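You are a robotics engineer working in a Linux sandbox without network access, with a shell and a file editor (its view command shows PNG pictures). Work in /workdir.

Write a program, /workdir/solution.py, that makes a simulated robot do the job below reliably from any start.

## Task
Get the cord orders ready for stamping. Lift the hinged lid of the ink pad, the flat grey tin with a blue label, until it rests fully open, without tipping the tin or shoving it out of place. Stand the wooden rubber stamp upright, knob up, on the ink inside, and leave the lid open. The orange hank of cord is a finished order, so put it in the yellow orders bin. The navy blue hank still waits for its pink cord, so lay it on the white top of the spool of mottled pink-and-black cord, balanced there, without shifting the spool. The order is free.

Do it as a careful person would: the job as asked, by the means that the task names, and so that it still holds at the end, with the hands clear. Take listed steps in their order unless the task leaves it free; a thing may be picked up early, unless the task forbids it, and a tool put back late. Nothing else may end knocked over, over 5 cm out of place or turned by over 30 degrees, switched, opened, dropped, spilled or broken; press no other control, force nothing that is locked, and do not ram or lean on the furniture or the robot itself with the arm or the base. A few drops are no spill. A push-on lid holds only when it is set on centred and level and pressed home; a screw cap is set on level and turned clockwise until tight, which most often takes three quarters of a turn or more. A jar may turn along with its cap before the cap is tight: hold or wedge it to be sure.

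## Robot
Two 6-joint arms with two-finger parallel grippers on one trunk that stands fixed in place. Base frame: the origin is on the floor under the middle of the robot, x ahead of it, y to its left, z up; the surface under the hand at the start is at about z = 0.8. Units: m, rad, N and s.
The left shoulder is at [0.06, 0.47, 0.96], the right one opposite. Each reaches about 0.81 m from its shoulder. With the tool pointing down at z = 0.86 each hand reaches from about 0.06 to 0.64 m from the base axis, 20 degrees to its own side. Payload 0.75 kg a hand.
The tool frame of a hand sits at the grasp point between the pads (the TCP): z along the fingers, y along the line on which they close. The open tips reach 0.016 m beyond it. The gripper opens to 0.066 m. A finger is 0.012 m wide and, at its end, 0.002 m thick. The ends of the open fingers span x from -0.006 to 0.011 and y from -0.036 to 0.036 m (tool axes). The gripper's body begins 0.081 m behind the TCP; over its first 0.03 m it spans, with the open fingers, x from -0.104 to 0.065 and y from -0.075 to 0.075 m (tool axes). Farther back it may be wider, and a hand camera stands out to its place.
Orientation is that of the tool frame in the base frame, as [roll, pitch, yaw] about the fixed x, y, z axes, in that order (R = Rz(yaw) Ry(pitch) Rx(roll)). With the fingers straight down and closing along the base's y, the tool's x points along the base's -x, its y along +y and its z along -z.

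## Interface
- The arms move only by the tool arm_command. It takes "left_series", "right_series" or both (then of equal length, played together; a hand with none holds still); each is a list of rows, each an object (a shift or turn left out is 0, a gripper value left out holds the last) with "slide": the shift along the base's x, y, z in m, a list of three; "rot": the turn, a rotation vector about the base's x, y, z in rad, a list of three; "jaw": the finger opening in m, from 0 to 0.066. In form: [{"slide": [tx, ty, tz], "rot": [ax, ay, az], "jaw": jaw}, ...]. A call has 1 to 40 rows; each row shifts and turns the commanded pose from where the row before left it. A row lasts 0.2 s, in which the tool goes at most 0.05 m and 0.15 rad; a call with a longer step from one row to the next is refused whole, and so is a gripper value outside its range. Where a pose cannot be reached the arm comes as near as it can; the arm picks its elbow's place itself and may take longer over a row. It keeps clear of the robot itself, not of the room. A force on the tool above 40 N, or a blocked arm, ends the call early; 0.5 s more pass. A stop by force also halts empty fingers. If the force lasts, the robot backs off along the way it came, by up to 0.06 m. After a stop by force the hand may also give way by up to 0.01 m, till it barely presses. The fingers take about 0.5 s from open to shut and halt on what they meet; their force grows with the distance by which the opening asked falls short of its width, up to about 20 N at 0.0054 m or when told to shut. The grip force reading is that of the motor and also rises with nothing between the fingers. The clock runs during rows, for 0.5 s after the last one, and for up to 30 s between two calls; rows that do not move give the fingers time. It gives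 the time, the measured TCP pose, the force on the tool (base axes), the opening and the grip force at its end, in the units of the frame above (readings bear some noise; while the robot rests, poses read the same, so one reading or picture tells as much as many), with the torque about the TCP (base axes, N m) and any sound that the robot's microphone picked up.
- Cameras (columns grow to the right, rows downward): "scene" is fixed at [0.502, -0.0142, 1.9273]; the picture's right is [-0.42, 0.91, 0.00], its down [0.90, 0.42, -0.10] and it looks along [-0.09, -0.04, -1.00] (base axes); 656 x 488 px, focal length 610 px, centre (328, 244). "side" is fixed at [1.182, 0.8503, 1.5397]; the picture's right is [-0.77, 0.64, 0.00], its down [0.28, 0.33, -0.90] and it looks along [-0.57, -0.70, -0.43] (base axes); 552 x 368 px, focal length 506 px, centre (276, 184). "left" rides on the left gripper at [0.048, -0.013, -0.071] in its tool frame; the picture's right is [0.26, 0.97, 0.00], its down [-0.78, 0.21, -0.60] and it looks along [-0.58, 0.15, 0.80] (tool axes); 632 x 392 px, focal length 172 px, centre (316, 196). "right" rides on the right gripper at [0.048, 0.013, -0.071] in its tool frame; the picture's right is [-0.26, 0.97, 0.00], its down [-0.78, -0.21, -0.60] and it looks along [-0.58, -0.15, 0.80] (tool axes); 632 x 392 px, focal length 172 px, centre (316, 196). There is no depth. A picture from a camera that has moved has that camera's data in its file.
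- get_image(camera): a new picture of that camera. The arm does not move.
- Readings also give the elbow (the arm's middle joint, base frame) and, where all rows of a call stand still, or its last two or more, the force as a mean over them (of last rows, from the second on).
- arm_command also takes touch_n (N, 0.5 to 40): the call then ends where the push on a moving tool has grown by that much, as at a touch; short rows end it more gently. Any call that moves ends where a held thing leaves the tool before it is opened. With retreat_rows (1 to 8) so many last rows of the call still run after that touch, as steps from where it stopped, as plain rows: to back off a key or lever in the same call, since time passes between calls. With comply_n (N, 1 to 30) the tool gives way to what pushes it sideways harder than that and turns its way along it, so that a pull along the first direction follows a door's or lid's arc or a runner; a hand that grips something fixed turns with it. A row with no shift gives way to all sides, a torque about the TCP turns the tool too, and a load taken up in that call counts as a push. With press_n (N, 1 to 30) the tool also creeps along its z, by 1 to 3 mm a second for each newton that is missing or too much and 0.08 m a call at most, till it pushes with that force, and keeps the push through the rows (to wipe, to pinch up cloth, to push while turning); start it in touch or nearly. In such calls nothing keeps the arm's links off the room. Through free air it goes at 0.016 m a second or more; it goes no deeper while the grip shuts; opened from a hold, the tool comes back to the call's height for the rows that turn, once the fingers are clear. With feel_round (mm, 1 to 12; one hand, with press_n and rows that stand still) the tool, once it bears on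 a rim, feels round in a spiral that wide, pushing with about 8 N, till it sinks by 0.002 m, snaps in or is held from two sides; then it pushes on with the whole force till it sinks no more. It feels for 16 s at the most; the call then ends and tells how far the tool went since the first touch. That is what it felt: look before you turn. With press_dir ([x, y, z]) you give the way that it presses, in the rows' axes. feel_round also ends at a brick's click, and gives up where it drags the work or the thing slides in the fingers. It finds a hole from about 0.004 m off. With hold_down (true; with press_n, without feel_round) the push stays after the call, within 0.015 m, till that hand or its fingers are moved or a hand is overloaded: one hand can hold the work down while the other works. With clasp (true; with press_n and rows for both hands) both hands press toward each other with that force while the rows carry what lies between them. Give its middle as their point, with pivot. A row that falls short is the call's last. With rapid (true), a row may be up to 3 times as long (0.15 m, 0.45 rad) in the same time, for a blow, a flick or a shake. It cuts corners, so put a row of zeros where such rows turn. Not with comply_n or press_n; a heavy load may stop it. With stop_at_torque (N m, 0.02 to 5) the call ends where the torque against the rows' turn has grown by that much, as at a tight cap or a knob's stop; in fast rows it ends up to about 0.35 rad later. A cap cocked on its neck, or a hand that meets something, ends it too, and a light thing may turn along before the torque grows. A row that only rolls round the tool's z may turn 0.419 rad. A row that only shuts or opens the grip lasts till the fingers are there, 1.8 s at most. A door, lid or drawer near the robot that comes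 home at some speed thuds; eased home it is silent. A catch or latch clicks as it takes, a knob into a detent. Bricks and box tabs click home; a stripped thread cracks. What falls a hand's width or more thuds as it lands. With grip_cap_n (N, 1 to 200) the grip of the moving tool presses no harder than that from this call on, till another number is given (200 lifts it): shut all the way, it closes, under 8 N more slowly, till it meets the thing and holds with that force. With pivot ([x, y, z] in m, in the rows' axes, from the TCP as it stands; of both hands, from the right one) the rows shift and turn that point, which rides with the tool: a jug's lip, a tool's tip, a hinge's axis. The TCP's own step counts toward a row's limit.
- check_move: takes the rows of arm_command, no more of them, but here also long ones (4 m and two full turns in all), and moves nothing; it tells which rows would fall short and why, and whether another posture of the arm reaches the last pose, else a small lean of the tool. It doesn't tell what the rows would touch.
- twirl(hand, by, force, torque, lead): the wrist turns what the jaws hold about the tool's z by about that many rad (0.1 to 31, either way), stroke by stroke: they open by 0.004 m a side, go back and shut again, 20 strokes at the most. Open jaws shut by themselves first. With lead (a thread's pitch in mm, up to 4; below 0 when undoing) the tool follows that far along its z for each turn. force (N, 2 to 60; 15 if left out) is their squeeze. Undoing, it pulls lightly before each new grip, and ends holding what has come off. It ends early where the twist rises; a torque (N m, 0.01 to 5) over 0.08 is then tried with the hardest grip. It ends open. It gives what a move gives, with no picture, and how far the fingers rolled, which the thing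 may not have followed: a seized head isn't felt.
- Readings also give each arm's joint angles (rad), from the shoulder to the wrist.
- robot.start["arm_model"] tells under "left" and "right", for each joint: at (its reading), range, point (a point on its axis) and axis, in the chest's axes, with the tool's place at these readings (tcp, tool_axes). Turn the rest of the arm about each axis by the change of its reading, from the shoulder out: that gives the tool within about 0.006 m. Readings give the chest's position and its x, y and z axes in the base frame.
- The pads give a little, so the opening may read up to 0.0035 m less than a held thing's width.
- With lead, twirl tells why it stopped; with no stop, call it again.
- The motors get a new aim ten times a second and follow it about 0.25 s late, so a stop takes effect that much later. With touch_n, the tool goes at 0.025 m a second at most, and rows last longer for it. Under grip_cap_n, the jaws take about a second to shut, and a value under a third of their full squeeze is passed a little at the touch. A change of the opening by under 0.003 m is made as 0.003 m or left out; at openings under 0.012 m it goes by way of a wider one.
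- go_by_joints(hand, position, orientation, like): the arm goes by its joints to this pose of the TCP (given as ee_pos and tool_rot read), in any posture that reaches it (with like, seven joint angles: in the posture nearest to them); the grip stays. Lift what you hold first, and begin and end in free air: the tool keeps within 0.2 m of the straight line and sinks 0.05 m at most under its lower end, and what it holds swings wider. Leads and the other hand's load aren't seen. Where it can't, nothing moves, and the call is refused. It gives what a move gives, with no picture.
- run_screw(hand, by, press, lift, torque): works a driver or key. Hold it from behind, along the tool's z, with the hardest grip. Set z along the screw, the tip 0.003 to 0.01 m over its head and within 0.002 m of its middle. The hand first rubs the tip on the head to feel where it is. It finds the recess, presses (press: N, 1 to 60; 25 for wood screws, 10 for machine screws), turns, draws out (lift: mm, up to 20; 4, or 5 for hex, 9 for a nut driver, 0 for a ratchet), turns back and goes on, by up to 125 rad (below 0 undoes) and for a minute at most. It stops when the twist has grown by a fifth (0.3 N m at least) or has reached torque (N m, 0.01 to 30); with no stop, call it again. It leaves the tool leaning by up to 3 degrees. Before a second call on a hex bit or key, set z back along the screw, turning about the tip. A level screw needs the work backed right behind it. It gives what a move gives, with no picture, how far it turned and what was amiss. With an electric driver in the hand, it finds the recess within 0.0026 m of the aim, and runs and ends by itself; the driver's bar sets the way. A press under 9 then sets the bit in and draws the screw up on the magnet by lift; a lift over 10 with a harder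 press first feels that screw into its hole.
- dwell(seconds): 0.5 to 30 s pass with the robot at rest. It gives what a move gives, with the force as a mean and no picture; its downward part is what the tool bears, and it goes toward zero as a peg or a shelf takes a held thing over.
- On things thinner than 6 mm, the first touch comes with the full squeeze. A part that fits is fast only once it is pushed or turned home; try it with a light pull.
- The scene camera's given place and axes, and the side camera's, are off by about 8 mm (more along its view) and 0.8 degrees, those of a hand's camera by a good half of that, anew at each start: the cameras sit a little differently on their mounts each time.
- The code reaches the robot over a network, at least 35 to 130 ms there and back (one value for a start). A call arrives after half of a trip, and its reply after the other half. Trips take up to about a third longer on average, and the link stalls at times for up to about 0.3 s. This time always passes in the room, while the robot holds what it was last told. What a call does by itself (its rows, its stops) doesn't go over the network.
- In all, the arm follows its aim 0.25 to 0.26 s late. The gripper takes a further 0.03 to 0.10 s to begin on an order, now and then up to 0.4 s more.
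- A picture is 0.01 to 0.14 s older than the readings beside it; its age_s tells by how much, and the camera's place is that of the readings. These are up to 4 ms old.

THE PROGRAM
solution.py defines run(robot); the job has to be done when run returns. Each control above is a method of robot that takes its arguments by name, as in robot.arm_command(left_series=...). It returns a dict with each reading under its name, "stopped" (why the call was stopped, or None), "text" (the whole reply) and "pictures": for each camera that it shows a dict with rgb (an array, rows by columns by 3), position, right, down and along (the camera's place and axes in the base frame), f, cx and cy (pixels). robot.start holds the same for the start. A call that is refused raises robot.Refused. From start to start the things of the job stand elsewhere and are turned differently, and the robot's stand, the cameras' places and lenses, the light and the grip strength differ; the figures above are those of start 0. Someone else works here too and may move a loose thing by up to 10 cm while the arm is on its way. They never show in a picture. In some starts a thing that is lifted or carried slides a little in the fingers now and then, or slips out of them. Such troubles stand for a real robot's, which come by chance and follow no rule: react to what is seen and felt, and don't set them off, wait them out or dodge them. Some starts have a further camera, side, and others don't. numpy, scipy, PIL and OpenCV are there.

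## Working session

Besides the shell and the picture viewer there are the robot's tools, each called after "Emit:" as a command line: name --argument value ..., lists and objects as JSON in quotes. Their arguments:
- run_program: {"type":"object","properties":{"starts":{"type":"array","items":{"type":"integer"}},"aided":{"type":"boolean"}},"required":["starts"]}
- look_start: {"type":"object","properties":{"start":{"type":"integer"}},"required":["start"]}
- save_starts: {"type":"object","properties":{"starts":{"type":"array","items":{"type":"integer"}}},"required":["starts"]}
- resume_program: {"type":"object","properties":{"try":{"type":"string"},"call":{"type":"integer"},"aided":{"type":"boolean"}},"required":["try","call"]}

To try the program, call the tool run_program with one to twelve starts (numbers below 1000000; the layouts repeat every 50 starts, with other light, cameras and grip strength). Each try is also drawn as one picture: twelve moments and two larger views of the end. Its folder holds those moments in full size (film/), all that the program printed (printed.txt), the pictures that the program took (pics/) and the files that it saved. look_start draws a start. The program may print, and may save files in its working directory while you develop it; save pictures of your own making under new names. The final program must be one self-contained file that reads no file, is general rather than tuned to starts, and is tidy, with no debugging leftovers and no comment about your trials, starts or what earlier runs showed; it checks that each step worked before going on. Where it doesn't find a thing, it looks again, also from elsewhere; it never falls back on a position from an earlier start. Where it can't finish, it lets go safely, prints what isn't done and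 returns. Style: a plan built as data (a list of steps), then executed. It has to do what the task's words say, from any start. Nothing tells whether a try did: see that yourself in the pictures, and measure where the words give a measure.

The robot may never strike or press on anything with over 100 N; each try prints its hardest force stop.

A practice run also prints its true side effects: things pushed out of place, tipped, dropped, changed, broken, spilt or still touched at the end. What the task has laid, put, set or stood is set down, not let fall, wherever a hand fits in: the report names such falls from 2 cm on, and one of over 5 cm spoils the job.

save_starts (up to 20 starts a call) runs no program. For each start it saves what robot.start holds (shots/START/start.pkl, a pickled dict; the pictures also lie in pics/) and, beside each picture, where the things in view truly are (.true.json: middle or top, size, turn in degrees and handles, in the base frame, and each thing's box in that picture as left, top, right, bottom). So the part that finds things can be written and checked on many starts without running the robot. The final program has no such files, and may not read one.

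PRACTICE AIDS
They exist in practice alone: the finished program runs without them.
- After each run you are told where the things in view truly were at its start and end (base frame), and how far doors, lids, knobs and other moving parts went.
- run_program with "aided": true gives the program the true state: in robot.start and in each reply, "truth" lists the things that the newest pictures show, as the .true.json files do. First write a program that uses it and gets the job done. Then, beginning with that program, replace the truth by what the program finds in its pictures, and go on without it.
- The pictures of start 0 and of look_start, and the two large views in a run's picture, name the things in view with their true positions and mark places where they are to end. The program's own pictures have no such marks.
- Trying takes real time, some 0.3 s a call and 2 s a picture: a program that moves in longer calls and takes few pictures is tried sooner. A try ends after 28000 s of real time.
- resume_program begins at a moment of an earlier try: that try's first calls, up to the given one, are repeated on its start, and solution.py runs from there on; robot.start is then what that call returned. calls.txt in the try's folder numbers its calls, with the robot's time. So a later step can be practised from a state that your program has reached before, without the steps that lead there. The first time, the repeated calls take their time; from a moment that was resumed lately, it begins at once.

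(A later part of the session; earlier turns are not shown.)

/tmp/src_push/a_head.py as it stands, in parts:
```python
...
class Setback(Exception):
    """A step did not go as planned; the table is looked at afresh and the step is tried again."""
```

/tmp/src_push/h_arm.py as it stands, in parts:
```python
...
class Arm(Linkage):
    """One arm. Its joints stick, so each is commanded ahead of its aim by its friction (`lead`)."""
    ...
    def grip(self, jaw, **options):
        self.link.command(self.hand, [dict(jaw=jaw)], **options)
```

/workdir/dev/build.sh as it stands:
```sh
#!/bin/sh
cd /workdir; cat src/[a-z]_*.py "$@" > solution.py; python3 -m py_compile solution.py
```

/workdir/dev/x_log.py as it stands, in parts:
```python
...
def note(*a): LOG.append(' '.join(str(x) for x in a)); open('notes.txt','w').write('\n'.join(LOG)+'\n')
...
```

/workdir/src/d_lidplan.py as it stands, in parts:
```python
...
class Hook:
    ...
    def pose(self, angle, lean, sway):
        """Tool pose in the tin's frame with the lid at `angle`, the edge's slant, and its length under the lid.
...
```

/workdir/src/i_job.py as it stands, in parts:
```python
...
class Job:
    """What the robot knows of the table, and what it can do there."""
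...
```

```bash
cd /workdir; ls runs/032_start203; cat src/e_carryplan.py src/h_arm.py
```

```text
calls.txt
film
film.png
notes.txt
pics
plays.pkl
printed.txt
shots.pkl
solution.py
# ---------------------------------------------------------------- planning: taking and putting

PICK_HOVER, PICK_JAW, NARROW_JAW, TIP_GAP = 0.075, 0.052, 0.037, 0.003


@dataclass
class Poses:
    """Candidate poses, each with a cost of its own."""
    pos: np.ndarray
    rot: np.ndarray
    cost: np.ndarray

    def __getitem__(self, index):
        return Poses(self.pos[index], self.rot[index], self.cost[index])


def finger_tips(rot, jaw):
    return rectangle(-0.0016, 0.0078, -jaw / 2, jaw / 2, 0.016) @ np.swapaxes(rot, 1, 2)


def hank_grasps(jaw):
    """Tool poses in a hank's frame, the tips just off the table: astride its middle or, with a narrow jaw, anywhere."""
    sides, shifts = (range(-20, 21, 10), range(-16, 17, 16)) if jaw == PICK_JAW else (range(-30, 31, 10), range(-48, 49, 16))
    spin, tilt, side, shift = grid([0, np.pi], np.arange(-50, 51, 10) * DEG, np.array(sides) * DEG, np.array(shifts) / 1000)
    rot = leaning(side, tilt, spin)
    height = TIP_GAP - finger_tips(rot, jaw)[..., 2].min(1)
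    middle = apply(rot, [0.002, 0, 0]) + height[:, None] * UP
    touch = middle + rot[..., 2] * ((HANK_RADIUS - middle[:, 2]) / rot[:, 2, 2])[:, None]
    pos = np.stack([shift - touch[:, 0], -touch[:, 1], height], 1)
    return Poses(pos, rot, 1.2 * tilt ** 2 + (side / (10 * DEG)) ** 2 + 35 * np.abs(shift))


def stamp_grasps(stamp, jaw):
    """Tool poses in the stamp's frame: round the thickest part of its knob, with the very tips if it has fallen over."""
    upright = stamp.fall == UPRIGHT
    spin, tilt, side = grid(np.arange(0, 360, 15) * DEG, np.arange(*((-50, 31) if upright else (-70, 71)), 10) * DEG,
                            np.array([0] if jaw == PICK_JAW else [0, -15, 15]) * DEG)
    rot = about(2, spin) @ about(1, tilt) @ about(0, side) @ DOWN
    pos = KNOB_HEIGHT * UP - apply(rot, [0.002, 0, -0.004 if upright else 0.005])
    spare = (pos[:, None] + finger_tips(rot, jaw) - KNOB_HEIGHT * UP) @ stamp.rot[2] + KNOB_RADIUS
    return Poses(pos, rot, np.where(upright | (spare.min(1) > 0.002), 2 * tilt ** 2 + 6 * np.abs(side), np.inf))


def shape_points(kind):
    if kind == 'stamp':
        x, y, z = STAMP_BLOCK
        return np.vstack([polyline(rectangle(-x, x, -y, y, h), 0.012) for h in (0, z)])
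    x, angle = grid(np.linspace(-HANK_HALF, HANK_HALF, 9), np.arange(0, 360, 60) * DEG)
    return np.stack([x, HANK_RADIUS * np.sin(angle), HANK_RADIUS * (1 - np.cos(angle))], 1)


def places_in_bin(bin_, grasp):
    """Poses for a hank along the bin, as low as the hand, which is wider than the bin, can bring it."""
    yaw, x, y, roll, pitch = grid(np.add.outer([0, 180], [0, -15, 15]).ravel() * DEG, [0, -0.02, 0.02, -0.036, 0.036], [0, -0.01, 0.01, -0.02, 0.02],
                                  np.array([0, -7, 7]) * DEG, np.arange(-24, 25, 6) * DEG)
    rot = about(2, yaw) @ about(1, pitch) @ about(0, roll)
    dip = 0.055 * np.abs(pitch)
    pos = np.stack([x, y, BIN_FLOOR + HANK_RADIUS + dip], 1) - HANK_RADIUS * rot[..., 2]
    hand = hand_points(IN_BIN.jaw)
    hand = pos[:, None] + (grasp.pos + hand[(hand[:, 2] < -0.03) & (hand[:, 2] > -0.1)] @ grasp.rot.T) @ np.swapaxes(rot, 1, 2)
    over_wall = np.abs((np.abs(hand[..., :2]) - BIN_HALF).max(-1)) < 0.0105
    gap = np.maximum(np.where(over_wall, BIN_RIM + 0.0045 - hand[..., 2], 0).max(1), 0)
    cost = np.where(gap + dip < 0.046, 2.5 * ((gap + dip) / 0.02) ** 2 + 60 * gap + 10 * np.abs(x) + np.abs(roll), np.inf)
    return Poses(bin_.place(pos + gap[:, None] * UP), bin_.rot @ rot, cost)


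def places_over_bin(bin_, grasp):
    """Poses from which a hank sinks into a bin that is too far off for the hand to dip into it."""
    yaw, x, y, z, roll, pitch = grid(np.arange(0, 360, 15) * DEG, [0, -0.036, 0.036], [0, -0.03, 0.03], np.arange(0.045, 0.14, 0.015),
                                     np.array([0, -25, 25]) * DEG, np.array([0, -15, 15]) * DEG)
    pos, rot = np.stack([x, y, z], 1), about(2, yaw) @ about(1, pitch) @ about(0, roll)
    inside = (np.abs(pos[:, None] + shape_points('hank') @ np.swapaxes(rot, 1, 2))[..., :2] < BIN_HALF - 0.012).all((1, 2))
    return Poses(bin_.place(pos), bin_.rot @ rot, 120 * z + np.abs(roll) + 4 * np.abs(pitch))[inside]


def places_on_spool(spool, grasp):
    yaw = np.arange(0, 360, 10) * DEG
    return Poses(np.tile(spool.place(SPOOL_TOP * UP), (len(yaw), 1)), about(2, yaw), np.zeros(len(yaw)))


def places_on_ink(tin, grasp):
    yaw = np.add.outer([0, 180], [0, -10, 10]).ravel() * DEG
    return Poses(np.tile(tin.place(PAD_MIDDLE), (len(yaw), 1)), tin.rot @ about(2, yaw), 4 * np.abs(wrap(yaw, np.pi)))


def over(pos, rot, height):
    """The place from which the tool comes down on a pose: above it, and drawn back if it leans."""
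    return pos + height * UP - 0.03 * (rot[..., 2] * [1, 1, 0])


@dataclass
class Carry:
    """One arm's grasp of a thing (tool in the thing's frame) and the tool's pose for putting it down."""
    cost: float = np.inf
    arm: Linkage = None
    grasp: Poses = None
    put: Poses = None
    load: np.ndarray = None
    goal: 'Goal' = None
    jaw: float = PICK_JAW


def unlike(rot, like):
    return 0 if like is None else np.minimum(6 * np.linalg.norm(rot - like, axis=(1, 2)), 1.5)


def held_points(kind, grasp):
    return (shape_points(kind) - grasp.pos) @ grasp.rot


def plan_put(arm, things, name, grasp, goal, like=None):
    """The best of the goal's places for a thing held by this grasp, if possible with the tool's axes `like`."""
    places = goal.places(things.get(goal.target), grasp)
    pos, rot = places.pos + apply(places.rot, grasp.pos), places.rot @ grasp.rot
    load = held_points(things[name].kind, grasp)
    beside, everything = solids_of(things, name, goal.support), solids_of(things, name)
    under = things[goal.support].solids() if goal.support else ()
    cost = places.cost + unlike(rot, like)
    for weight, spot, solids in ((0.6, pos, beside), (0.3, pos + 0.5 * goal.hover * UP, beside),
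                                 (0.3, over(pos, rot, goal.hover), everything)):
        live = np.isfinite(cost)
        axes = rot[live] if spot is pos else arm.within_reach(spot[live], rot[live])
        cost[live] += weight * arm.cost(spot[live], axes, solids, goal.jaw, load, under)
    best = cost.argmin()
    return Poses(pos[best], rot[best], cost[best]), load


def plan_carry(arm, things, name, goal, jaw=PICK_JAW, like=None):
    """The best pair of grasp and place for this arm, if possible with the tool's axes `like` at the grasp."""
    thing = things[name]
    grasps = stamp_grasps(thing, jaw) if thing.kind == 'stamp' else hank_grasps(jaw)
    pos, rot = thing.place(grasps.pos), thing.rot @ grasps.rot
    grasps.cost += unlike(rot, like)
    for weight, spot in ((0.6, pos), (0.3, pos + 0.03 * UP), (0.2, over(pos, rot, PICK_HOVER))):
        grasps.cost += weight * arm.cost(spot, rot, solids_of(things, name), jaw, handled=thing.solids())
    eye = over(pos, rot, PICK_HOVER) + apply(rot, [0.048, 0, -0.071])
    sight = eye[:, None] + np.linspace(0.1, 0.9, 9)[:, None] * (thing.pos + 0.015 * UP - eye)[:, None]
    grasps.cost += 3 * ramp(clearance(sight, solids_of(things, name)), 0.02, 0)
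    best = Carry()
    for tried, index in enumerate(np.argsort(grasps.cost)):
        if grasps.cost[index] >= best.cost or tried >= goal.patience * (1 if best.arm else 3):
            break
        put, load = plan_put(arm, things, name, grasps[index], goal)
        swing = np.abs(arm.joints(put.pos, put.rot) - arm.joints(pos[index], rot[index]))[3:].sum()
        cost = grasps.cost[index] + put.cost + 0.1 * swing
        if cost < best.cost:
            best = Carry(cost, arm, grasps[index], put, load, goal, jaw)
    return best


def best_carry(arms, things, name, goal):
    """Where the thing lies too close to another for an easy grasp, one with a narrow jaw is weighed as well."""
    carries = [plan_carry(arm, things, name, goal) for arm in arms]
    if not any(carry.arm and carry.grasp.cost < 5 for carry in carries):
        narrow = (plan_carry(arm, things, name, goal, NARROW_JAW) for arm in arms)
        carries += [replace(carry, cost=carry.cost + 2) for carry in narrow]
    return min(carries, key=lambda carry: carry.cost)


@dataclass
class Goal:
    """Where a thing is to go: its candidate poses, what it comes to rest on, and how the hand gets there."""
    target: str
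    places: callable
    support: str = None
    hover: float = 0.045
    jaw: float = 0.056
    press: float = 0.012
    patience: int = 250
    aside: float = 0.0
    doubt: float = 0.025


IN_BIN = Goal('bin', places_in_bin, hover=0.125, jaw=0.03, press=0, patience=60, doubt=0.015)
OVER_BIN = replace(IN_BIN, places=places_over_bin, hover=0.09, jaw=0.04)
ON_SPOOL = Goal('pink', places_on_spool, 'pink', hover=0.055, aside=0.03)
ON_INK = Goal('tin', places_on_ink, 'tin', jaw=0.05)


def plan_relay(arms, things, name, goal, later):
    """A carry to a free spot of the table from which an arm can take the thing on to its goal, as things stand `later`."""
    x, y = grid(np.arange(0.33, 0.46, 0.03), np.arange(-0.24, 0.33, 0.04))
    spots = np.stack([x, y, np.full(len(x), TABLE)], 1)
    free = np.min([solid.distance(spots + height * UP) for solid in solids_of(later, name) for height in (0, 0.08)], 0)
    stops = [(abs(np.linalg.norm(spot - taker.shoulder) - 0.5) / 3 - min(room, 0.13) + np.linalg.norm(spot - things[name].pos) / 8,
              taker, spot) for taker in arms if np.linalg.norm(later[goal.target].pos - taker.shoulder) < 0.76
             for spot, room in zip(spots, free) if room > 0.075]
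    carries, dead_ends = [Carry()], 0
    for _, taker, spot in sorted(stops, key=lambda stop: stop[0])[:12]:
        for yaw in np.arctan2(*(spot - taker.shoulder)[1::-1]) + np.array([0, -0.7, 0.7]):
            places = Poses(np.tile(spot, (2, 1)), about(2, [yaw, yaw + np.pi]), np.zeros(2))
            carry = best_carry(arms, things, name, Goal(None, lambda *_, places=places: places, patience=60))
            if carry.arm:
                onward = plan_carry(taker, {**later, name: Thing(things[name].kind, spot, yaw)}, name, goal)
                carries += [replace(carry, cost=carry.cost + onward.cost)] * bool(onward.arm)
                dead_ends += not onward.arm
        if len(carries) > 4 or dead_ends > 8:
            break
    return min(carries, key=lambda carry: carry.cost)


# ---------------------------------------------------------------- moving an arm

class Link:
    """The robot's interface, and its latest readings."""

    def __init__(self, robot):
        self.robot, self.reading = robot, robot.start

    def command(self, hand, rows, **options):
        try:
            self.reading = self.robot.arm_command(**{hand + '_series': rows}, **options)
        except self.robot.Refused as refusal:
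            raise Setback(f'a move was refused: {refusal}') from refusal
        return self.reading['stopped']

    def picture(self, camera):
        return self.robot.get_image(camera=camera)['pictures'][camera]


class Arm(Linkage):
    """One arm. Its joints stick, so each is commanded ahead of its aim by its friction (`lead`)."""

    def __init__(self, link, hand):
        super().__init__(link.reading, hand)
        self.link, self.lead = link, np.zeros(6)
        self.berth = np.array([0.25, self.shoulder[1], 1.1])
        self.mounts = [hand_camera_mount(link.reading['pictures'][hand], hand)]

    @property
    def mount(self):
        return max(self.mounts, key=lambda mount: mount[0])[1]

    @property
    def width(self):
        return self.link.reading[self.hand + '_grip_width']

    @property
    def q(self):
        reading = self.link.reading
        rot = Rotation.from_euler('xyz', reading[self.hand + '_tool_rot']).as_matrix()
        return self.inverse(np.array(reading[self.hand + '_ee_pos']), rot)

    @property
    def pose(self):
        return self.tool(self.q)

    @property
    def parked(self):
        return np.linalg.norm(self.pose[0] - self.berth) < 0.04

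    def view(self, load=None):
        """A picture by the hand's camera, placed by the readings alone, with the fingers and the load masked."""
        view = View(self.link.picture(self.hand))
        view.pos, view.rot = self.mount
        for body in finger_bodies(self.width) + ([] if load is None else [load]):
            corners = np.clip(view.project(body), -3000, 3000).round().astype(np.int32)
            cv2.fillConvexPoly(view.free, cv2.convexHull(corners), 0)
        view.free = cv2.erode(view.free, np.ones((5, 5)))
        pos, rot = self.forward(self.q)
        view.pos, view.rot = pos + rot @ view.pos, rot @ view.rot
        return view

    def camera(self):
        pos, rot = self.pose
        return pos + rot @ self.mount[0], rot @ self.mount[1]

    def friction(self, q):
        out = np.linalg.norm((self.links(q)[1] - self.shoulder)[:2])
        return np.array([0.003, 0.010 + 0.026 * out, 0.008, 0.002, 0.005, 0.003])

    def play(self, path, **options):
        """Goes through the postures. Says whether an asked-for touch ended the move; any other stop is a setback."""
        start = mark = self.q
        lead, poses = self.lead, [self.forward(start + self.lead)]
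        for q in path:
            moving = np.abs(q - mark) > 0.0015
            lead, mark = np.where(moving, np.sign(q - mark) * self.friction(q), lead), np.where(moving, q, mark)
            poses.append(self.forward(q + lead))
        rows = []
        for (pos0, rot0), (pos1, rot1) in zip(poses, poses[1:]):
            slide, swing = pos1 - pos0, rotvec(rot1 @ rot0.T)
            count = int(max(np.linalg.norm(slide) / 0.049, np.linalg.norm(swing) / 0.148)) + 1
            rows += [dict(slide=(slide / count).tolist(), rot=(swing / count).tolist())] * count
        for first in range(0, len(rows), 40):
            stopped = self.link.command(self.hand, rows[first:first + 40], **options)
            if stopped:
                self.lead = np.zeros(6)
                if 'touch_n' in options and 'as was asked' in stopped:
                    return True
                raise Setback(f'the {self.hand} arm stopped: {stopped}')
        now, limit = self.q, self.friction(self.q)
        self.lead = np.where((now - start) * np.sign(lead) > 0.004, lead, np.clip(lead + path[-1] - now, -limit, limit))
        return False

    def aim(self, pos, rot):
        q = self.joints(pos, self.within_reach(pos, rot, 0.592))
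        return np.clip(q, self.limits[:, 0] + 0.03, self.limits[:, 1] - 0.03)

    def line(self, pos, rot, step=0.015, **options):
        pos0, rot0 = self.pose
        swing = rotvec(rot @ rot0.T)
        count = int(max(np.linalg.norm(pos - pos0) / step, np.linalg.norm(swing) / 0.08)) + 1
        share = np.arange(1, count + 1)[:, None] / count
        return self.play(self.aim(pos0 + share * (pos - pos0), turn(share * swing) @ rot0), **options)

    def reach(self, pos, rot, step=0.015, tolerance=0.002):
        """Goes straight to a pose and makes up what the joints fall short by."""
        for _ in range(4):
            self.line(pos, rot, step)
            step = min(step, 0.006)
            if np.linalg.norm(self.pose[0] - pos) < tolerance:
                return
        if np.linalg.norm(self.pose[0] - pos) > 0.008:
            raise Setback(f'the {self.hand} arm stays {np.round(self.pose[0] - pos, 3)} off its aim')

    def travel(self, pos, rot, solids, load=None):
        """Goes to a pose by the joints, over the lowest of a few ways that keeps clear of the solids."""
        ends = [self.pose, (pos, self.within_reach(pos, rot))]
        solids = solids + [TABLETOP]
        options = []
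        for level in (0, 0.9, 0.94, 0.98, 1.02, 1.06, 1.12):
            lifted = [(np.r_[p[:2], max(p[2], level)], r) for p, r in ends]
            stops = [self.q] + [self.aim(p, self.within_reach(p, r)) for p, r in lifted] + [self.aim(*ends[1])]
            pace = np.array([0.06, 0.06, 0.08, 0.1, 0.1, 0.13])
            path = polyline(np.array(stops) / pace, 1.0) * pace
            room = self.room(path, solids, self.width, load)
            options.append((min(room.min() - min(room[0], room[-1], 0.022), -0.002), -level, path))
        self.play(max(options, key=lambda option: option[:2])[2][1:])

    def touch_down(self, pos, rot, beyond, early=0.02):
        """Goes down to a pose, or by `beyond` farther, and says whether it met something that bears the hand.

        The joints' friction can feel like a touch, so one that comes too soon is tried with two plain short steps.
        """
        for _ in range(8):
            if not self.line(pos - beyond * UP, rot, 0.004, touch_n=3.5):
                return False
            here = self.pose[0]
            if here[2] - pos[2] < 0.004:
                return True
            for _ in range(2):
                self.line(self.pose[0] + 0.004 * unit(pos - here), rot, 0.004)
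            if here[2] - self.pose[0][2] < 0.0025:
                break
        if self.pose[0][2] - pos[2] > early:
            raise Setback(f'the {self.hand} hand met something on its way down')
        return True

    def back_off(self):
        pos, rot = self.pose
        if pos[2] < 0.98:
            pos = pos + 0.045 * unit(UP - rot[:, 2])
            self.line(pos, rot, 0.008)
            self.line(pos + 0.035 * UP, rot)

    def grip(self, jaw, **options):
        self.link.command(self.hand, [dict(jaw=jaw)], **options)
```

```bash
cd /workdir; cat src/f_vision.py src/g_survey.py
```

```text
# ---------------------------------------------------------------- pictures, and fitting outlines to them

def sample(image, uv):
    return ndi.map_coordinates(image, [uv[..., 1], uv[..., 0]], order=1, mode='nearest')


def orthonormal(rot):
    u, _, v = np.linalg.svd(rot)
    return u @ v


class View:
    """A picture with its camera. `free` marks the pixels that the robot's own fingers and load leave in sight."""

    def __init__(self, picture):
        self.rgb = picture['rgb'].astype(np.float32)
        self.pos = np.array(picture['position'], float)
        self.rot = orthonormal(np.array([picture['right'], picture['down'], picture['along']], float).T)
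        self.focal, self.centre = picture['f'], np.array([picture['cx'], picture['cy']]) - 0.5
        self.free = np.pad(np.ones(np.array(self.rgb.shape[:2]) - 6, np.float32), 3)
        self.tones = {}

    def pixels(self, local):
        return self.centre + self.focal * local[..., :2] / np.maximum(local[..., 2:], 0.004)

    def project(self, points):
        return self.pixels((points - self.pos) @ self.rot)

    def hit(self, uv, height):
        """Where the rays through these pixels meet a level plane."""
        ray = np.concatenate([(uv - self.centre) / self.focal, np.ones(np.shape(uv)[:-1] + (1,))], -1) @ self.rot.T
        return self.pos + ray * (height - self.pos[2]) / ray[..., 2:]

    def tone(self, name):
        """A grey picture in which things of the named colour are darker than their surroundings."""
        if not self.tones:
            red, green, blue = np.moveaxis(ndi.gaussian_filter(self.rgb, (0.7, 0.7, 0)), 2, 0)
            scale = 255 / (red + green + blue + 60)
            self.tones = dict(dark=green, black=np.maximum.reduce([red, green, blue]), white=-blue,
                              blue=(red - blue) * scale, wood=(blue - red) * scale * 2,
                              orange=(green + 0.3 * blue - 1.3 * red) * scale, yellow=(blue - green) * scale)
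        return self.tones[name]


@dataclass
class Outline:
    """Convex parts whose joint silhouette shows in a tone, and parts that may hide some of it."""
    tone: str
    parts: list
    hidden_by: list = field(default_factory=list)
    shown: bool = True


def trace(outline, project, spacing):
    """Samples along the silhouette, as mixes of the parts' corners, and their outward normals in the picture."""
    hulls = []
    for part in outline.parts + outline.hidden_by:
        uv = project(part)
        order = cv2.convexHull(uv.astype(np.float32), returnPoints=False).ravel()
        side = np.roll(uv[order], -1, 0) - uv[order]
        length = np.linalg.norm(side, axis=1) + 1e-9
        hulls.append((order, uv[order], side, length, side[:, ::-1] * [1, -1] / length[:, None]))
    first = np.cumsum([0] + [len(part) for part in outline.parts])
    mixes, normals = [], []
    for k, (order, corners, side, length, normal) in enumerate(hulls[:len(outline.parts)]):
        ends = np.cumsum(length)
        along = np.arange(spacing / 2, ends[-1], max(spacing, ends[-1] / 300))
        i = np.searchsorted(ends, along)
        share = 1 - (ends[i] - along) / length[i]
        uv = corners[i] + share[:, None] * side[i]
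        seen = np.ones(len(uv), bool)
        for _, others, _, _, facing in hulls[:k] + hulls[k + 1:]:
            seen &= (uv @ facing.T - (others * facing).sum(1)).max(1) > 0.3
        mix = np.zeros((len(uv), first[-1]))
        mix[np.arange(len(uv)), first[k] + order[i]] = 1 - share
        mix[np.arange(len(uv)), first[k] + np.roll(order, -1)[i]] += share
        mixes.append(mix[seen])
        normals.append(normal[i][seen])
    return np.vstack(mixes), np.vstack(normals)


def find_edges(image, uv, normals, reach):
    """How far along each normal the picture brightens most, and by how much."""
    steps = np.arange(-reach - 1, reach + 1.01, 0.5)
    profile = sample(image, uv[:, None] + steps[:, None] * normals[:, None])
    rise = profile[:, 2:] - profile[:, :-2]
    k, rows = np.clip(rise.argmax(1), 1, len(steps) - 4), np.arange(len(uv))
    before, peak, after = rise[rows, k - 1], rise[rows, k], rise[rows, k + 1]
    return steps[k + 1] + np.clip(0.25 * (before - after) / np.minimum(before - 2 * peak + after, -1e-6), -0.5, 0.5), peak


class Fit:
    """Fits outlines to a view. The state is the camera's shift and turn about a pivot, and a lid's angle.

    `model(angle, eye)` gives the outlines in the frame of `thing`, as seen from `eye`.
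    """

    def __init__(self, view, model, thing, pivot, spacing=4):
        self.view, self.model, self.thing, self.pivot, self.spacing = view, model, thing, pivot, spacing

    def camera(self, state):
        swing = turn(state[3:6])
        pos = self.pivot + state[:3] + swing @ (self.view.pos - self.pivot)
        return self.thing.local(pos), self.thing.rot.T @ swing @ self.view.rot

    def samples(self, state):
        """For each outline: its tone, its samples as a function of the state, and their normals."""
        eye, axes = self.camera(state)
        found = []
        for outline, opened in zip(self.model(state[6], eye), self.model(state[6] + 0.001, eye)):
            if outline.shown:
                mix, normals = trace(outline, lambda points: self.view.pixels((points - eye) @ axes), self.spacing)
                points = mix @ np.vstack(outline.parts)
                found.append((self.view.tone(outline.tone), points, (mix @ np.vstack(opened.parts) - points) / 0.001, normals))
        return found

    def search(self, state, radius, step, width, plenty=30):
        """The level shift within `radius` that gives the outlines the most contrast: (contrast, state)."""
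        eye, axes = self.camera(state)
        x, y = grid(*[np.arange(-radius, radius + step / 2, step)] * 2)
        shifts = np.stack([x, y, 0 * x], 1)
        total = seen = 0
        for image, points, _, normals in self.samples(state):
            uv = self.view.pixels((points - eye - (shifts @ self.thing.rot)[:, None]) @ axes)
            outer, inner = uv + width * normals, uv - max(width - 0.7, width / 2) * normals
            free = sample(self.view.free, outer) * sample(self.view.free, inner)
            total = total + (np.tanh((sample(image, outer) - sample(image, inner)) / plenty) * free).sum(1)
            seen = seen + (free + 0.06).sum(1)
        score = total / seen - 0.08 * (x ** 2 + y ** 2) / (radius + step) ** 2
        return score.max(), state + np.r_[shifts[score.argmax()], np.zeros(4)]

    def refine(self, state, mean, spread, reaches):
        """Robust fit to the nearest edges: the state, the share of the outline that matches, and its length in sight."""
        for reach in reaches:
            images, points, rates, normals = zip(*self.samples(state))
            eye, axes = self.camera(state)
            uv = [self.view.pixels((p - eye) @ axes) for p in points]
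            offset, strength = np.hstack([find_edges(*args, reach) for args in zip(images, uv, normals)])
            points, rates, normals, uv = map(np.vstack, (points, rates, normals, uv))
            seen = np.minimum(*(sample(self.view.free, uv + s * reach * normals) for s in (-0.7, 0.7))) > 0.99
            trust, angle = np.clip(strength / 6 - 0.25, 0, 1) * seen, state[6]

            def miss(trial):
                eye, axes = self.camera(trial)
                return ((self.view.pixels((points + (trial[6] - angle) * rates - eye) @ axes) - uv) * normals).sum(1) - offset

            for _ in range(3):
                error = miss(state)
                slope = np.stack([(miss(state + d * 1e-3) - error) * 1e3 for d in np.diag(spread)], 1)
                weight = 2 * trust / (1 + (3 * error / reach) ** 2) / max(reach / 2, 1) ** 2
                hessian = slope.T @ (slope * weight[:, None]) + np.eye(7)
                state = state - spread * np.linalg.solve(hessian, slope.T @ (weight * error) + (state - mean) / spread)
        matched = (np.abs(miss(state)) < reach / 2) & (trust > 0.3)
        return state, matched.sum() / max(seen.sum(), 1), seen.sum() * self.spacing

    def settle(self, state, mean, spread, radius):
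        """The best of the fits begun from several heights, tilts, lid angles and places along the thing's length."""
        nudges = np.diag([0, 0, 0.007, 0.07, 0.07, 0, 0.4])[[2, 3, 4, 6] if spread[6] > 0.1 else [2, 3, 4]]
        starts = [self.search(state + nudge, radius, 0.003, 5)[1] for nudge in (0, *nudges, *-nudges)]
        starts += [starts[0] + np.r_[self.thing.rot[:, 0] * way * radius, np.zeros(4)] for way in (-1.2, 1.2)]
        return max((self.refine(start, mean, spread, (16, 12, 8, 5, 3, 2, 2)) for start in starts),
                   key=lambda fit: self.search(fit[0], 0, 1, 1.5)[0] - 0.005 * (((fit[0] - mean) / spread) ** 2).sum())


def box(x0, x1, y0, y1, z0, z1):
    return np.vstack([rectangle(x0, x1, y0, y1, z)[:4] for z in (z0, z1)])


def rings(profile, count=24):
    """Points of a turned shape about the z axis, from (height, radius) pairs."""
    angle = np.arange(count) * 2 * np.pi / count
    return np.vstack([np.stack([r * np.cos(angle), r * np.sin(angle), np.full(count, z)], 1) for z, r in profile])


def tin_model(angle, eye):
    base = box(-0.0545, 0.0545, -0.036, 0.0345, 0, 0.0125)
    barrel = box(-0.039, 0.039, 0.034, 0.038, 0.015, 0.019)
    lid, tab, label = (on_lid(part, angle) for part in (
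        box(-0.0545, 0.0545, -0.037, 0.0348, 0.0143, 0.0208), box(-0.015, 0.015, -0.0474, -0.037, 0.0185, 0.0203),
        rectangle(-0.0358, 0.0358, -0.0169, 0.0143, 0.0212)[:4]))
    ink = rectangle(-0.0501, 0.0501, -0.0319, 0.0306, 0.0131)[:4]
    facing = unit(on_lid(eye, -angle) - LID_TOP * UP)[2]
    return [Outline('dark', [base, barrel, lid, tab]), Outline('blue', [label], shown=facing > 0.15),
            Outline('blue', [ink], [lid], shown=angle > 0.3)]


def hank_model(tone):
    end = np.array([(0.0195, 0.0088), (0.046, 0.0138), (0.06, 0.0124), (HANK_HALF, 0.007)])
    parts = [rings(profile, 12)[:, [2, 0, 1]] + HANK_RADIUS * UP
             for profile in ([(-0.0195, 0.0125), (0.0195, 0.0125)], end, end * [-1, 1])]
    return lambda angle, eye: [Outline(tone, parts)]


def stamp_model(angle, eye):
    neck = rings([(0.016, 0.0092), (0.037, 0.0068)], 12)
    knob = rings([(0.037, 0.0068), (0.056, 0.0149), (0.064, 0.0158), (0.071, 0.0138), (0.0765, 0.007)], 16)
    return [Outline('wood', [box(-0.031, 0.031, -0.0152, 0.0152, 0.0005, 0.016), neck, knob])]


def bin_model(angle, eye):
    """Two high sides, and between them a tub whose front (+x) is low."""
    side = np.vstack([rectangle(-x, x, y - 0.006, y, z)[:4] for x, y, z in ((0.1163, 0.0742, BIN_RIM), (0.11, 0.0711, 0))])
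    tub = np.array([[-0.1163, 0.072, BIN_RIM], [-0.11, 0.069, 0], [0.11, 0.069, 0], [0.1186, 0.072, 0.0605]])
    return [Outline('yellow', [side, side * [1, -1, 1], np.vstack([tub, tub * [1, -1, 1]])])]


def spool_model(angle, eye):
    return [Outline('white', [rings([(SPOOL_TOP, 0.0455)], 32)]), Outline('dark', [rings([(SPOOL_TOP, 0.0173)], 16)])]


MODELS = dict(tin=tin_model, stamp=stamp_model, orange=hank_model('orange'), navy=hank_model('blue'), bin=bin_model,
              pink=spool_model)


def finger_model(angle, eye):
    """The ends of the open fingers in the tool's frame; the rest of them only hides."""
    ends = [np.array([[0.0078, 0, 0.016], [-0.0016, 0, 0.016], [0.0078, 0.0026, 0.016], [-0.0141, 0.0033, -0.02],
                      [0.0134, 0.013, -0.01]]) + [0, JAW / 2, 0]]
    return [Outline('black', ends + [ends[0] * [1, -1, 1]], finger_bodies(JAW, root=True))]


def finger_bodies(jaw, root=False):
    end = [[0.0134, 0.013, -0.009], [-0.0141, 0.0033, -0.019]] if root else [[0.009, 0, 0.017], [-0.003, 0, 0.017], [0.009, 0.004, 0.017]]
    body = np.array(end + [[-0.024, 0.005, -0.045], [0.02, 0.005, -0.045], [0.019, 0.036, -0.038], [0.02, 0.044, -0.05],
                           [0.02, 0.044, -0.062], [-0.024, 0.044, -0.062], [-0.026, 0.003, -0.09], [0.018, 0.003, -0.07]])
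    body += [0, jaw / 2, 0]
    return [body, body * [1, -1, 1]]


def hand_camera_mount(picture, hand):
    """How well the open fingertips are matched, and from that where the hand's camera really sits in the tool's frame."""
    side = 1 if hand == 'left' else -1
    view = View(picture)
    view.pos = np.array([0.048, -0.013 * side, -0.071])
    view.rot = orthonormal(np.array([[0.256 * side, 0.9667, 0], [-0.7757, 0.2055 * side, -0.5968],
                                     [-0.5769, 0.1527 * side, 0.8024]]).T)
    fit = Fit(view, finger_model, Thing('hand', np.zeros(3)), view.pos, spacing=2.5)
    _, state = max((fit.search(np.r_[0, 0, z, 0, 0, 0, 0], 0.0105, 0.0015, 2.5, 120) for z in np.arange(-0.012, 0.0121, 0.002)),
                   key=lambda found: found[0])
    state, match, _ = fit.refine(state, 0, np.array([0.004] * 3 + [0.003] * 3 + [1]), (4, 3, 2, 1.5))
    return match + fit.search(state, 0, 1, 1.5, 120)[0], fit.camera(state)


# ---------------------------------------------------------------- finding the things

AREA = np.array([[0.2, -0.46], [0.71, 0.54]])
LEAST_MATCH = dict(tin=0.55, bin=0.4, stamp=0.5, orange=0.55, navy=0.5)


def colours(view):
    """Log ratios of red to green and of green to blue, and the log brightness, all against the table's own."""
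    x, y = grid(np.arange(0.3, 0.62, 0.01), np.arange(-0.3, 0.4, 0.01))
    uv = view.project(np.stack([x, y, np.full(len(x), TABLE)], 1))
    table = np.stack([sample(view.rgb[..., c], uv) for c in range(3)], 1)[sample(view.free, uv) > 0.99]
    pale = table[table.min(1) > 0.6 * table.max(1)]
    white = np.median(pale, 0) if len(pale) else np.full(3, 160)
    logs = np.log(ndi.gaussian_filter(view.rgb, (0.7, 0.7, 0)) / white + 0.05)
    return logs[..., 0] - logs[..., 1], logs[..., 1] - logs[..., 2], logs.max(2)


def likenesses(view):
    """For each colour of the job, how like it each pixel is, from 0 to 1."""
    red, yellow, bright = colours(view)
    pale = ndi.binary_opening((np.abs(red) < 0.15) & (np.abs(yellow) < 0.3) & (bright > -0.45), iterations=4)
    patches, table = ndi.label(pale)[0], np.zeros(pale.shape, np.uint8)
    pale &= np.bincount(patches.ravel())[patches] > 0.02 * pale.sum()
    if pale.any():
        cv2.fillConvexPoly(table, cv2.convexHull(cv2.findNonZero(pale.astype(np.uint8))), 1)
    vivid = ndi.maximum_filter(ramp(yellow, 0.65, 0.95), 7)
    overexposed = ramp(view.rgb[..., 0], 170, 255) ** 2
    fine, coarse = (ndi.gaussian_filter(view.rgb[..., 1], sigma) for sigma in (0.6, 1.7))
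    strands = ramp(ndi.median_filter(ndi.gaussian_filter(np.abs(fine - coarse) / (coarse + 25), 1), 7), 0.014, 0.03)
    return dict(table=table, orange=ramp(yellow + 0.4 * overexposed, 0.6, 1.0) * ramp(red + 0.35 * overexposed, 0.25, 0.52) * strands,
                navy=ramp(yellow, -0.2, -0.45) * ramp(red, -0.33, -0.2),
                ink=ramp(yellow, -0.3, -0.6) * ramp(red, 0.0, -0.25),
                bin=ramp(yellow, 0.45, 0.85),
                wood=ramp(red + yellow, 0.05, 0.3) * ramp(bright, -1.0, -0.3) * (1 - vivid) * table,
                black=ramp(bright, -0.3, -1.2))


def candidates(view, likeness, half, height, count, gap=2):
    """The level poses (score, place, yaw) at which a box of this size stands out most from all its sides."""
    cell, size = 0.0025, 460
    inner, strip = 2 * np.round(np.divide(half, cell)).astype(int) + 1, 5
    found = []
    for yaw in np.arange(0, 180, 7.5 if half[0] > half[1] else 180) * DEG:
        axes = about(2, yaw)[:, :2] * cell
        corner = np.r_[AREA.mean(0), height] - axes @ [size / 2, size / 2]
        to_camera = view.rot.T @ np.column_stack([axes, corner - view.pos])
        to_pixels = np.vstack([view.focal * to_camera[:2] + np.outer(view.centre, to_camera[2]), to_camera[2]])
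        plan, free = (cv2.warpPerspective(image.astype(np.float32), to_pixels, (size, size), flags=cv2.WARP_INVERSE_MAP + 1)
                      for image in (likeness * view.free, view.free))
        sides = [np.roll(cv2.blur(plan, shape), sign * ((inner[axis] + strip) // 2 + gap), 1 - axis)
                 for axis, shape in enumerate([(strip, int(inner[1])), (int(inner[0]), strip)]) for sign in (-1, 1)]
        score = cv2.blur(plan, tuple(inner.tolist())) - 0.5 * (np.mean(sides, 0) + np.max(sides, 0))
        rows, columns = np.nonzero((score > 0.1) & (score == cv2.dilate(score, np.ones((15, 15)))))
        for value, place in zip(score[rows, columns], corner + np.column_stack([columns, rows]) @ axes.T):
            if (AREA[0] < place[:2]).all() and (place[:2] < AREA[1]).all():
                found.append((value, place, yaw))
    best = []
    for entry in sorted(found, key=lambda entry: -entry[0]):
        if all(np.linalg.norm(entry[1] - other[1]) > 0.04 for other in best):
            best.append(entry)
    return best[:count]


def best_fit(view, model, guesses, radius, keep=3):
    """Of guessed poses, the one whose outline matches the picture best once fitted, and that match."""
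    def worth(found):
        """The farther a lid has swung past upright, the more of the picture it explains."""
        angle = found[1][6]
        return found[0] * (1 + 0.35 * ramp(angle, 75 * DEG, LID_OPEN) + 0.02 * (angle < SHUT))

    fits = [Fit(view, model, thing, thing.pos, spacing=2.5) for thing in guesses]
    tried = [(*fit.search(np.r_[np.zeros(6), fit.thing.lid], radius, 0.002, 1.8), fit) for fit in fits]
    fitted = []
    for _, state, fit in sorted(tried, key=worth)[-keep:]:
        spread = np.array([0.01, 0.01, 0.001, 0.001, 0.001, 0.15, 0.2 if state[6] else 0.0001])
        state, _, _ = fit.refine(state, state, spread, (4, 3, 2, 2))
        fitted.append((*fit.search(state, 0, 1, 1.5), fit))
    if not fitted:
        return 0, None
    match, state, fit = max(fitted, key=worth)
    pos = fit.pivot - turn(-state[3:6]) @ state[:3] * [1, 1, 0]
    return match, replace(fit.thing, pos=pos, yaw=fit.thing.yaw - state[5], lid=state[6] if state[6] > SHUT else 0.0)


def best_of(finds):
    return max(finds, key=lambda found: found[0], default=(0, None))


def on_table(place):
    return np.r_[place[:2], TABLE]


def find_tin(view, like, heading=None):
    """From above, a lid that is ajar looks much like a shut one turned round; a `heading` known before settles that."""
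    spots = [spot for colour, half, count in (('ink', (0.035, 0.014), 2), ('ink', (0.05, 0.03), 1), ('black', (0.053, 0.035), 1))
             for spot in candidates(view, like[colour], half, TABLE + 0.02, count)]
    guesses = [Thing('tin', on_table(place), yaw + flip, lid * DEG) for _, place, yaw in spots for flip in (0, np.pi)
               for lid in (128, 112, 95, 80, 65, 50, 35, 20, 0) if heading is None or np.cos(yaw + flip - heading) > 0]
    over_table = copy.copy(view)
    over_table.free = view.free * like['table']
    return best_fit(over_table, tin_model, guesses, 0.034, 5)


def find_bin(view, like):
    guesses = [Thing('bin', on_table(place), yaw + off * DEG) for _, place, yaw in
               candidates(view, like['bin'], BIN_HALF, TABLE + BIN_RIM, 1) for off in (-6, 0, 6, 174, 180, 186)]
    return best_fit(view, bin_model, guesses, 0.026)


def find_hank(view, like, name, foot=TABLE):
    """A hank is narrower when it lies on its side, so the colour along it counts as much as its outline."""
    spine = polyline([[-0.055, 0, 0.02], [0.055, 0, 0.02]], 0.004)
    fits = [best_fit(view, MODELS[name], [Thing('hank', np.r_[place[:2], foot], yaw)], 0.008)
            for _, place, yaw in candidates(view, like[name], (0.062, 0.01), foot + HANK_RADIUS, 3)]
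    return best_of(((match + sample(like[name], view.project(hank.place(spine))).mean()) / 2, hank) for match, hank in fits)


def find_stamp(view, like, foot=TABLE):
    """The stamp stands or, after a slip, lies on a side, where its white label takes something off the match."""
    def guesses(place, fall):
        for yaw in np.arange(0, 180 if fall == UPRIGHT else 360, 15) * DEG:
            stamp = Thing('stamp', np.r_[place[:2], foot + STAMP_RESTS[fall]], yaw, fall=fall)
            yield replace(stamp, pos=stamp.pos - 0.03 * stamp.rot[:, 2] * [1, 1, 0])

    finds = []
    for colour, place, _ in candidates(view, like['wood'], (0.027, 0.014), foot + 0.03, 5):
        for fall, allowance in zip(STAMP_RESTS, (1, 1.12, 1)):
            match, stamp = best_fit(view, stamp_model, guesses(place, fall), 0.02)
            finds.append((0.7 * allowance * match + 0.3 * colour, stamp))
    return best_of(finds)


def find_spools(view, like):
    """Spools are told by the round black hole in their white top."""
    holes = candidates(view, like['black'], (0.01, 0.01), TABLE + SPOOL_TOP, 8, gap=4)
    fits = [best_fit(view, lambda *at: spool_model(*at)[1:], [Thing('spool', on_table(place))], 0.006) for _, place, _ in holes]
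    return [spool for match, spool in fits if match > 0.8]


def seen_on(view, thing, support, height, half):
    """Whether the camera sees the thing's middle in front of this much of the support's top."""
    middle = view.project(thing.pos + 0.015 * UP)
    return (np.abs(support.local(view.hit(middle, TABLE + height + 0.015))[:2]) < half).all()


def find_things(view, like, spools, tin_heading):
    """The things of the job that the view shows, by name. A hank may lie on a spool, the stamp may stand on the tin."""
    found = dict(tin=find_tin(view, like, tin_heading), bin=find_bin(view, like), stamp=find_stamp(view, like))
    tin, stamp = found['tin'][1], found['stamp'][1]
    if tin and stamp and seen_on(view, stamp, tin, INK_TOP, (0.055, 0.038)):
        found['stamp'] = find_stamp(view, like, TABLE + INK_TOP)
    if tin:
        ink = cv2.convexHull(view.project(tin.place(box(-0.05, 0.05, -0.032, 0.032, 0.013, 0.02))).round().astype(np.int32))
        like = {**like, 'navy': cv2.fillConvexPoly(like['navy'].copy(), ink, 0)}
    for name in ('orange', 'navy'):
        found[name] = _, hank = find_hank(view, like, name)
        if hank and any(seen_on(view, hank, spool, SPOOL_TOP, SPOOL_RADIUS) for spool in spools):
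            found[name] = find_hank(view, like, name, TABLE + SPOOL_TOP)
    return {name: thing for name, (match, thing) in found.items() if match > LEAST_MATCH[name]}


def pinkness(view, spool):
    """How much the side of the spool that faces the camera looks like mottled pink-and-black cord, from 0 to 1."""
    toward = view.pos - spool.pos
    angle, height = grid(np.arctan2(toward[1], toward[0]) + np.linspace(-0.7, 0.7, 25), np.linspace(0.02, 0.07, 25))
    uv = view.project(spool.place(np.stack([0.037 * np.cos(angle), 0.037 * np.sin(angle), height], 1)))
    red, yellow, bright = (sample(channel, uv[sample(view.free, uv) > 0.99]) for channel in colours(view))
    pink = (red > 0.18) & (red < 0.9) & (np.abs(yellow) < 0.6 * red)
    return pink.sum() / len(uv) * ramp(bright.std(), 0.1, 0.18) if pink.any() else 0.0
```

```bash
cd /workdir; ls runs | wc -l; grep -h SETBACK runs/*/notes.txt | cut -c1-110 | sed 's/\[.*\]//' | sort | uniq -c | sort -rn | head -40; for f in runs/0[23]*/notes.txt; do python3 - "$f" <<'E'
import sys,re
L=open(sys.argv[1]).read().split('\n'); w=None
for l in L:
    m=re.match(r'\s+held#\d+ w([\d.]+)',l)
    if m:
        v=float(m.group(1))
        if w is not None and abs(v-w)>0.0007: print(sys.argv[1],w,v)
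        w=v
    elif l.startswith(('==','survey')): w=None
E
done
```

```text
97
     15 SETBACK the tin is not where it was seen
     10 SETBACK no way to carry the orange was found
      8 SETBACK the stamp has slipped from the fingers
      6 SETBACK not found: orange
      6 SETBACK no way to open the lid was found
      5 SETBACK the stamp is not where it was seen
      5 SETBACK the navy is not where it was seen
      4 SETBACK the tin may have been moved
      4 SETBACK the bin is not where it was seen
      4 SETBACK no way to put the orange down was found
      3 SETBACK the orange may have been moved
      3 SETBACK the orange is out of reach after all
      3 SETBACK the orange is not where it was seen
      3 SETBACK the left hand met something on its way down
      2 SETBACK the fingers did not close on the navy
      1 SETBACK the stamp may have been moved
      1 SETBACK the right hand met something on its way down
      1 SETBACK the right arm stopped: stopped in row 18 (right hand): the held thing left the tool; the commanded pos
      1 SETBACK the right arm stays  off its aim
      1 SETBACK the navy may have been moved
      1 SETBACK the lid has sunk
      1 SETBACK the left arm stopped: stopped in row 3 (left hand): the force on the tool passed its limit at 40 N (th
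      1 SETBACK the left arm stopped: stopped in row 1 (left hand): the force on the tool passed its limit at 40 N (th
      1 SETBACK the left arm does not get to its aim
      1 SETBACK the fingers did not close on the tab
      1 SETBACK the fingers did not close on the orange
runs/030_start110/notes.txt 0.0226 0.0212
```

```bash
cd /workdir; grep -l "held thing left" runs/*/notes.txt; grep -B8 -A8 "held thing left" runs/*/notes.txt | cut -c1-260 | head -40; grep -l "not found: orange" runs/*/notes.txt;  grep -l "has slipped" runs/*/notes.txt; grep -il "slid\b\|slip" runs/*/calls.txt | head
```

```text
runs/008_start27/notes.txt
runs/008_start27/notes.txt-survey ink pa [0.491, -0.021, 0.818] -0.0| rubber [0.312, 0.292, 0.839] (141.0, 0)| ink pa [0.486, -0.021, 0.808] (100.0, 0)| orange [0.544, -0.182, 0.819] (-177.0, 0)| order  [0.55, -0.18, 0.863] (-90.0, 0)| navy b [0.549, 0.112, 0.
runs/008_start27/notes.txt-== lid 101.8
runs/008_start27/notes.txt-   cmd right 0.066 {} ->  pos [0.2472, -0.4695, 1.1158] w 0.066 F [1.0, -1.5, 0.9] 
runs/008_start27/notes.txt-  tin [ 0.6 -1.2 -3.1] [-0.2  1.7 -1.6  0. ] 0.94 584
runs/008_start27/notes.txt-  tin [ 0.  -1.5 -2.5] [ 0.8  1.7 -1.3  0. ] 0.92 732
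runs/008_start27/notes.txt-   cmd right 0.046 {} ->  pos [0.5386, -0.0085, 0.8597] w 0.0459 F [-8.7, -10.6, 2.9] 
runs/008_start27/notes.txt-  tin [-0.5  0.  -2.7] [ 1.2  1.5 -0.8  0. ] 0.89 1212
runs/008_start27/notes.txt-   cmd right 0 {'grip_cap_n': 4} ->  pos [0.5357, -0.0083, 0.8302] w 0.0274 F [13.6, 18.5, -0.4] 
runs/008_start27/notes.txt:   cmd right  {} -> stopped in row 18 (right hand): the held thing left the tool pos [0.5143, -0.0101, 0.8847] w 0.005 F [-2.9, -4.3, -0.5] 
runs/008_start27/notes.txt:SETBACK the right arm stopped: stopped in row 18 (right hand): the held thing left the tool; the commanded pose is now the measured one
runs/008_start27/notes.txt-   cmd left 0.066 {'grip_cap_n': 200} ->  pos [0.2468, 0.4679, 1.1125] w 0.066 F [1.2, -1.2, 1.0] 
runs/008_start27/notes.txt-   cmd right 0.066 {'grip_cap_n': 200} ->  pos [0.5145, -0.0101, 0.8851] w 0.066 F [-1.9, -4.7, 0.3] 
runs/008_start27/notes.txt-survey ink pa [0.478, -0.037, 0.843] 38.1| rubber [0.312, 0.292, 0.839] (141.0, 0)| ink pa [0.482, -0.036, 0.808] (95.0, 0)| orange [0.544, -0.182, 0.819] (-177.0, 0)| order  [0.55, -0.18, 0.863] (-90.0, 0)| navy b [0.549, 0.112, 0.9
runs/008_start27/notes.txt-== lid 138.6
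runs/008_start27/notes.txt-   cmd left 0.066 {} ->  pos [0.2467, 0.468, 1.1123] w 0.066 F [0.3, 0.9, 0.8] 
runs/008_start27/notes.txt-  tin [-9.2 -1.4  4.4] [-1.  -5.7 -1.1 42.6] 0.85 736
runs/008_start27/notes.txt-  tin [-3.7 -1.1  7.3] [-0.5 -9.7 -1.3 46.6] 0.91 844
runs/008_start27/notes.txt-  tin [ 7.  -0.8  5.1] [-0.1 -6.2 -2.  43.9] 0.67 944
runs/017_start22/notes.txt
runs/018_start12/notes.txt
runs/018_start17/notes.txt
runs/018_start23/notes.txt
runs/018_start9/notes.txt
runs/019_start12/notes.txt
runs/019_start3/notes.txt
runs/019_start31/notes.txt
runs/019_start73/notes.txt
```

```bash
cd /workdir; cat > dev/x_slip.py <<'E'


# fault injection: let each named thing go once, part way along its carry
DROP={'orange':1,'navy':1,'stamp':1}
CUR=[None]
_put=Job.put
def put(self,name,plan):
    CUR[0]=name if plan.goal.target else None
    try: _put(self,name,plan)
    finally: CUR[0]=None
Job.put=put
_play2=Arm.play
def play(self,path,**k):
    name=CUR[0]
    if name and DROP.get(name):
        DROP[name]-=1; rng=np.random.default_rng(int(abs(self.pose[0][1])*1e5)); f=rng.uniform(0.1,0.9)
        n=max(int(len(path)*f),1); _play2(self,path[:n],**k); self.grip(.05); self.grip(0); note('DROPPED',name,'at %.2f'%f,self.pose[0])
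        raise Setback('injected: the held thing left the tool')
    return _play2(self,path,**k)
Arm.play=play
E
sh dev/build.sh dev/x_log.py dev/x_slip.py
```

```text
(no output)
```

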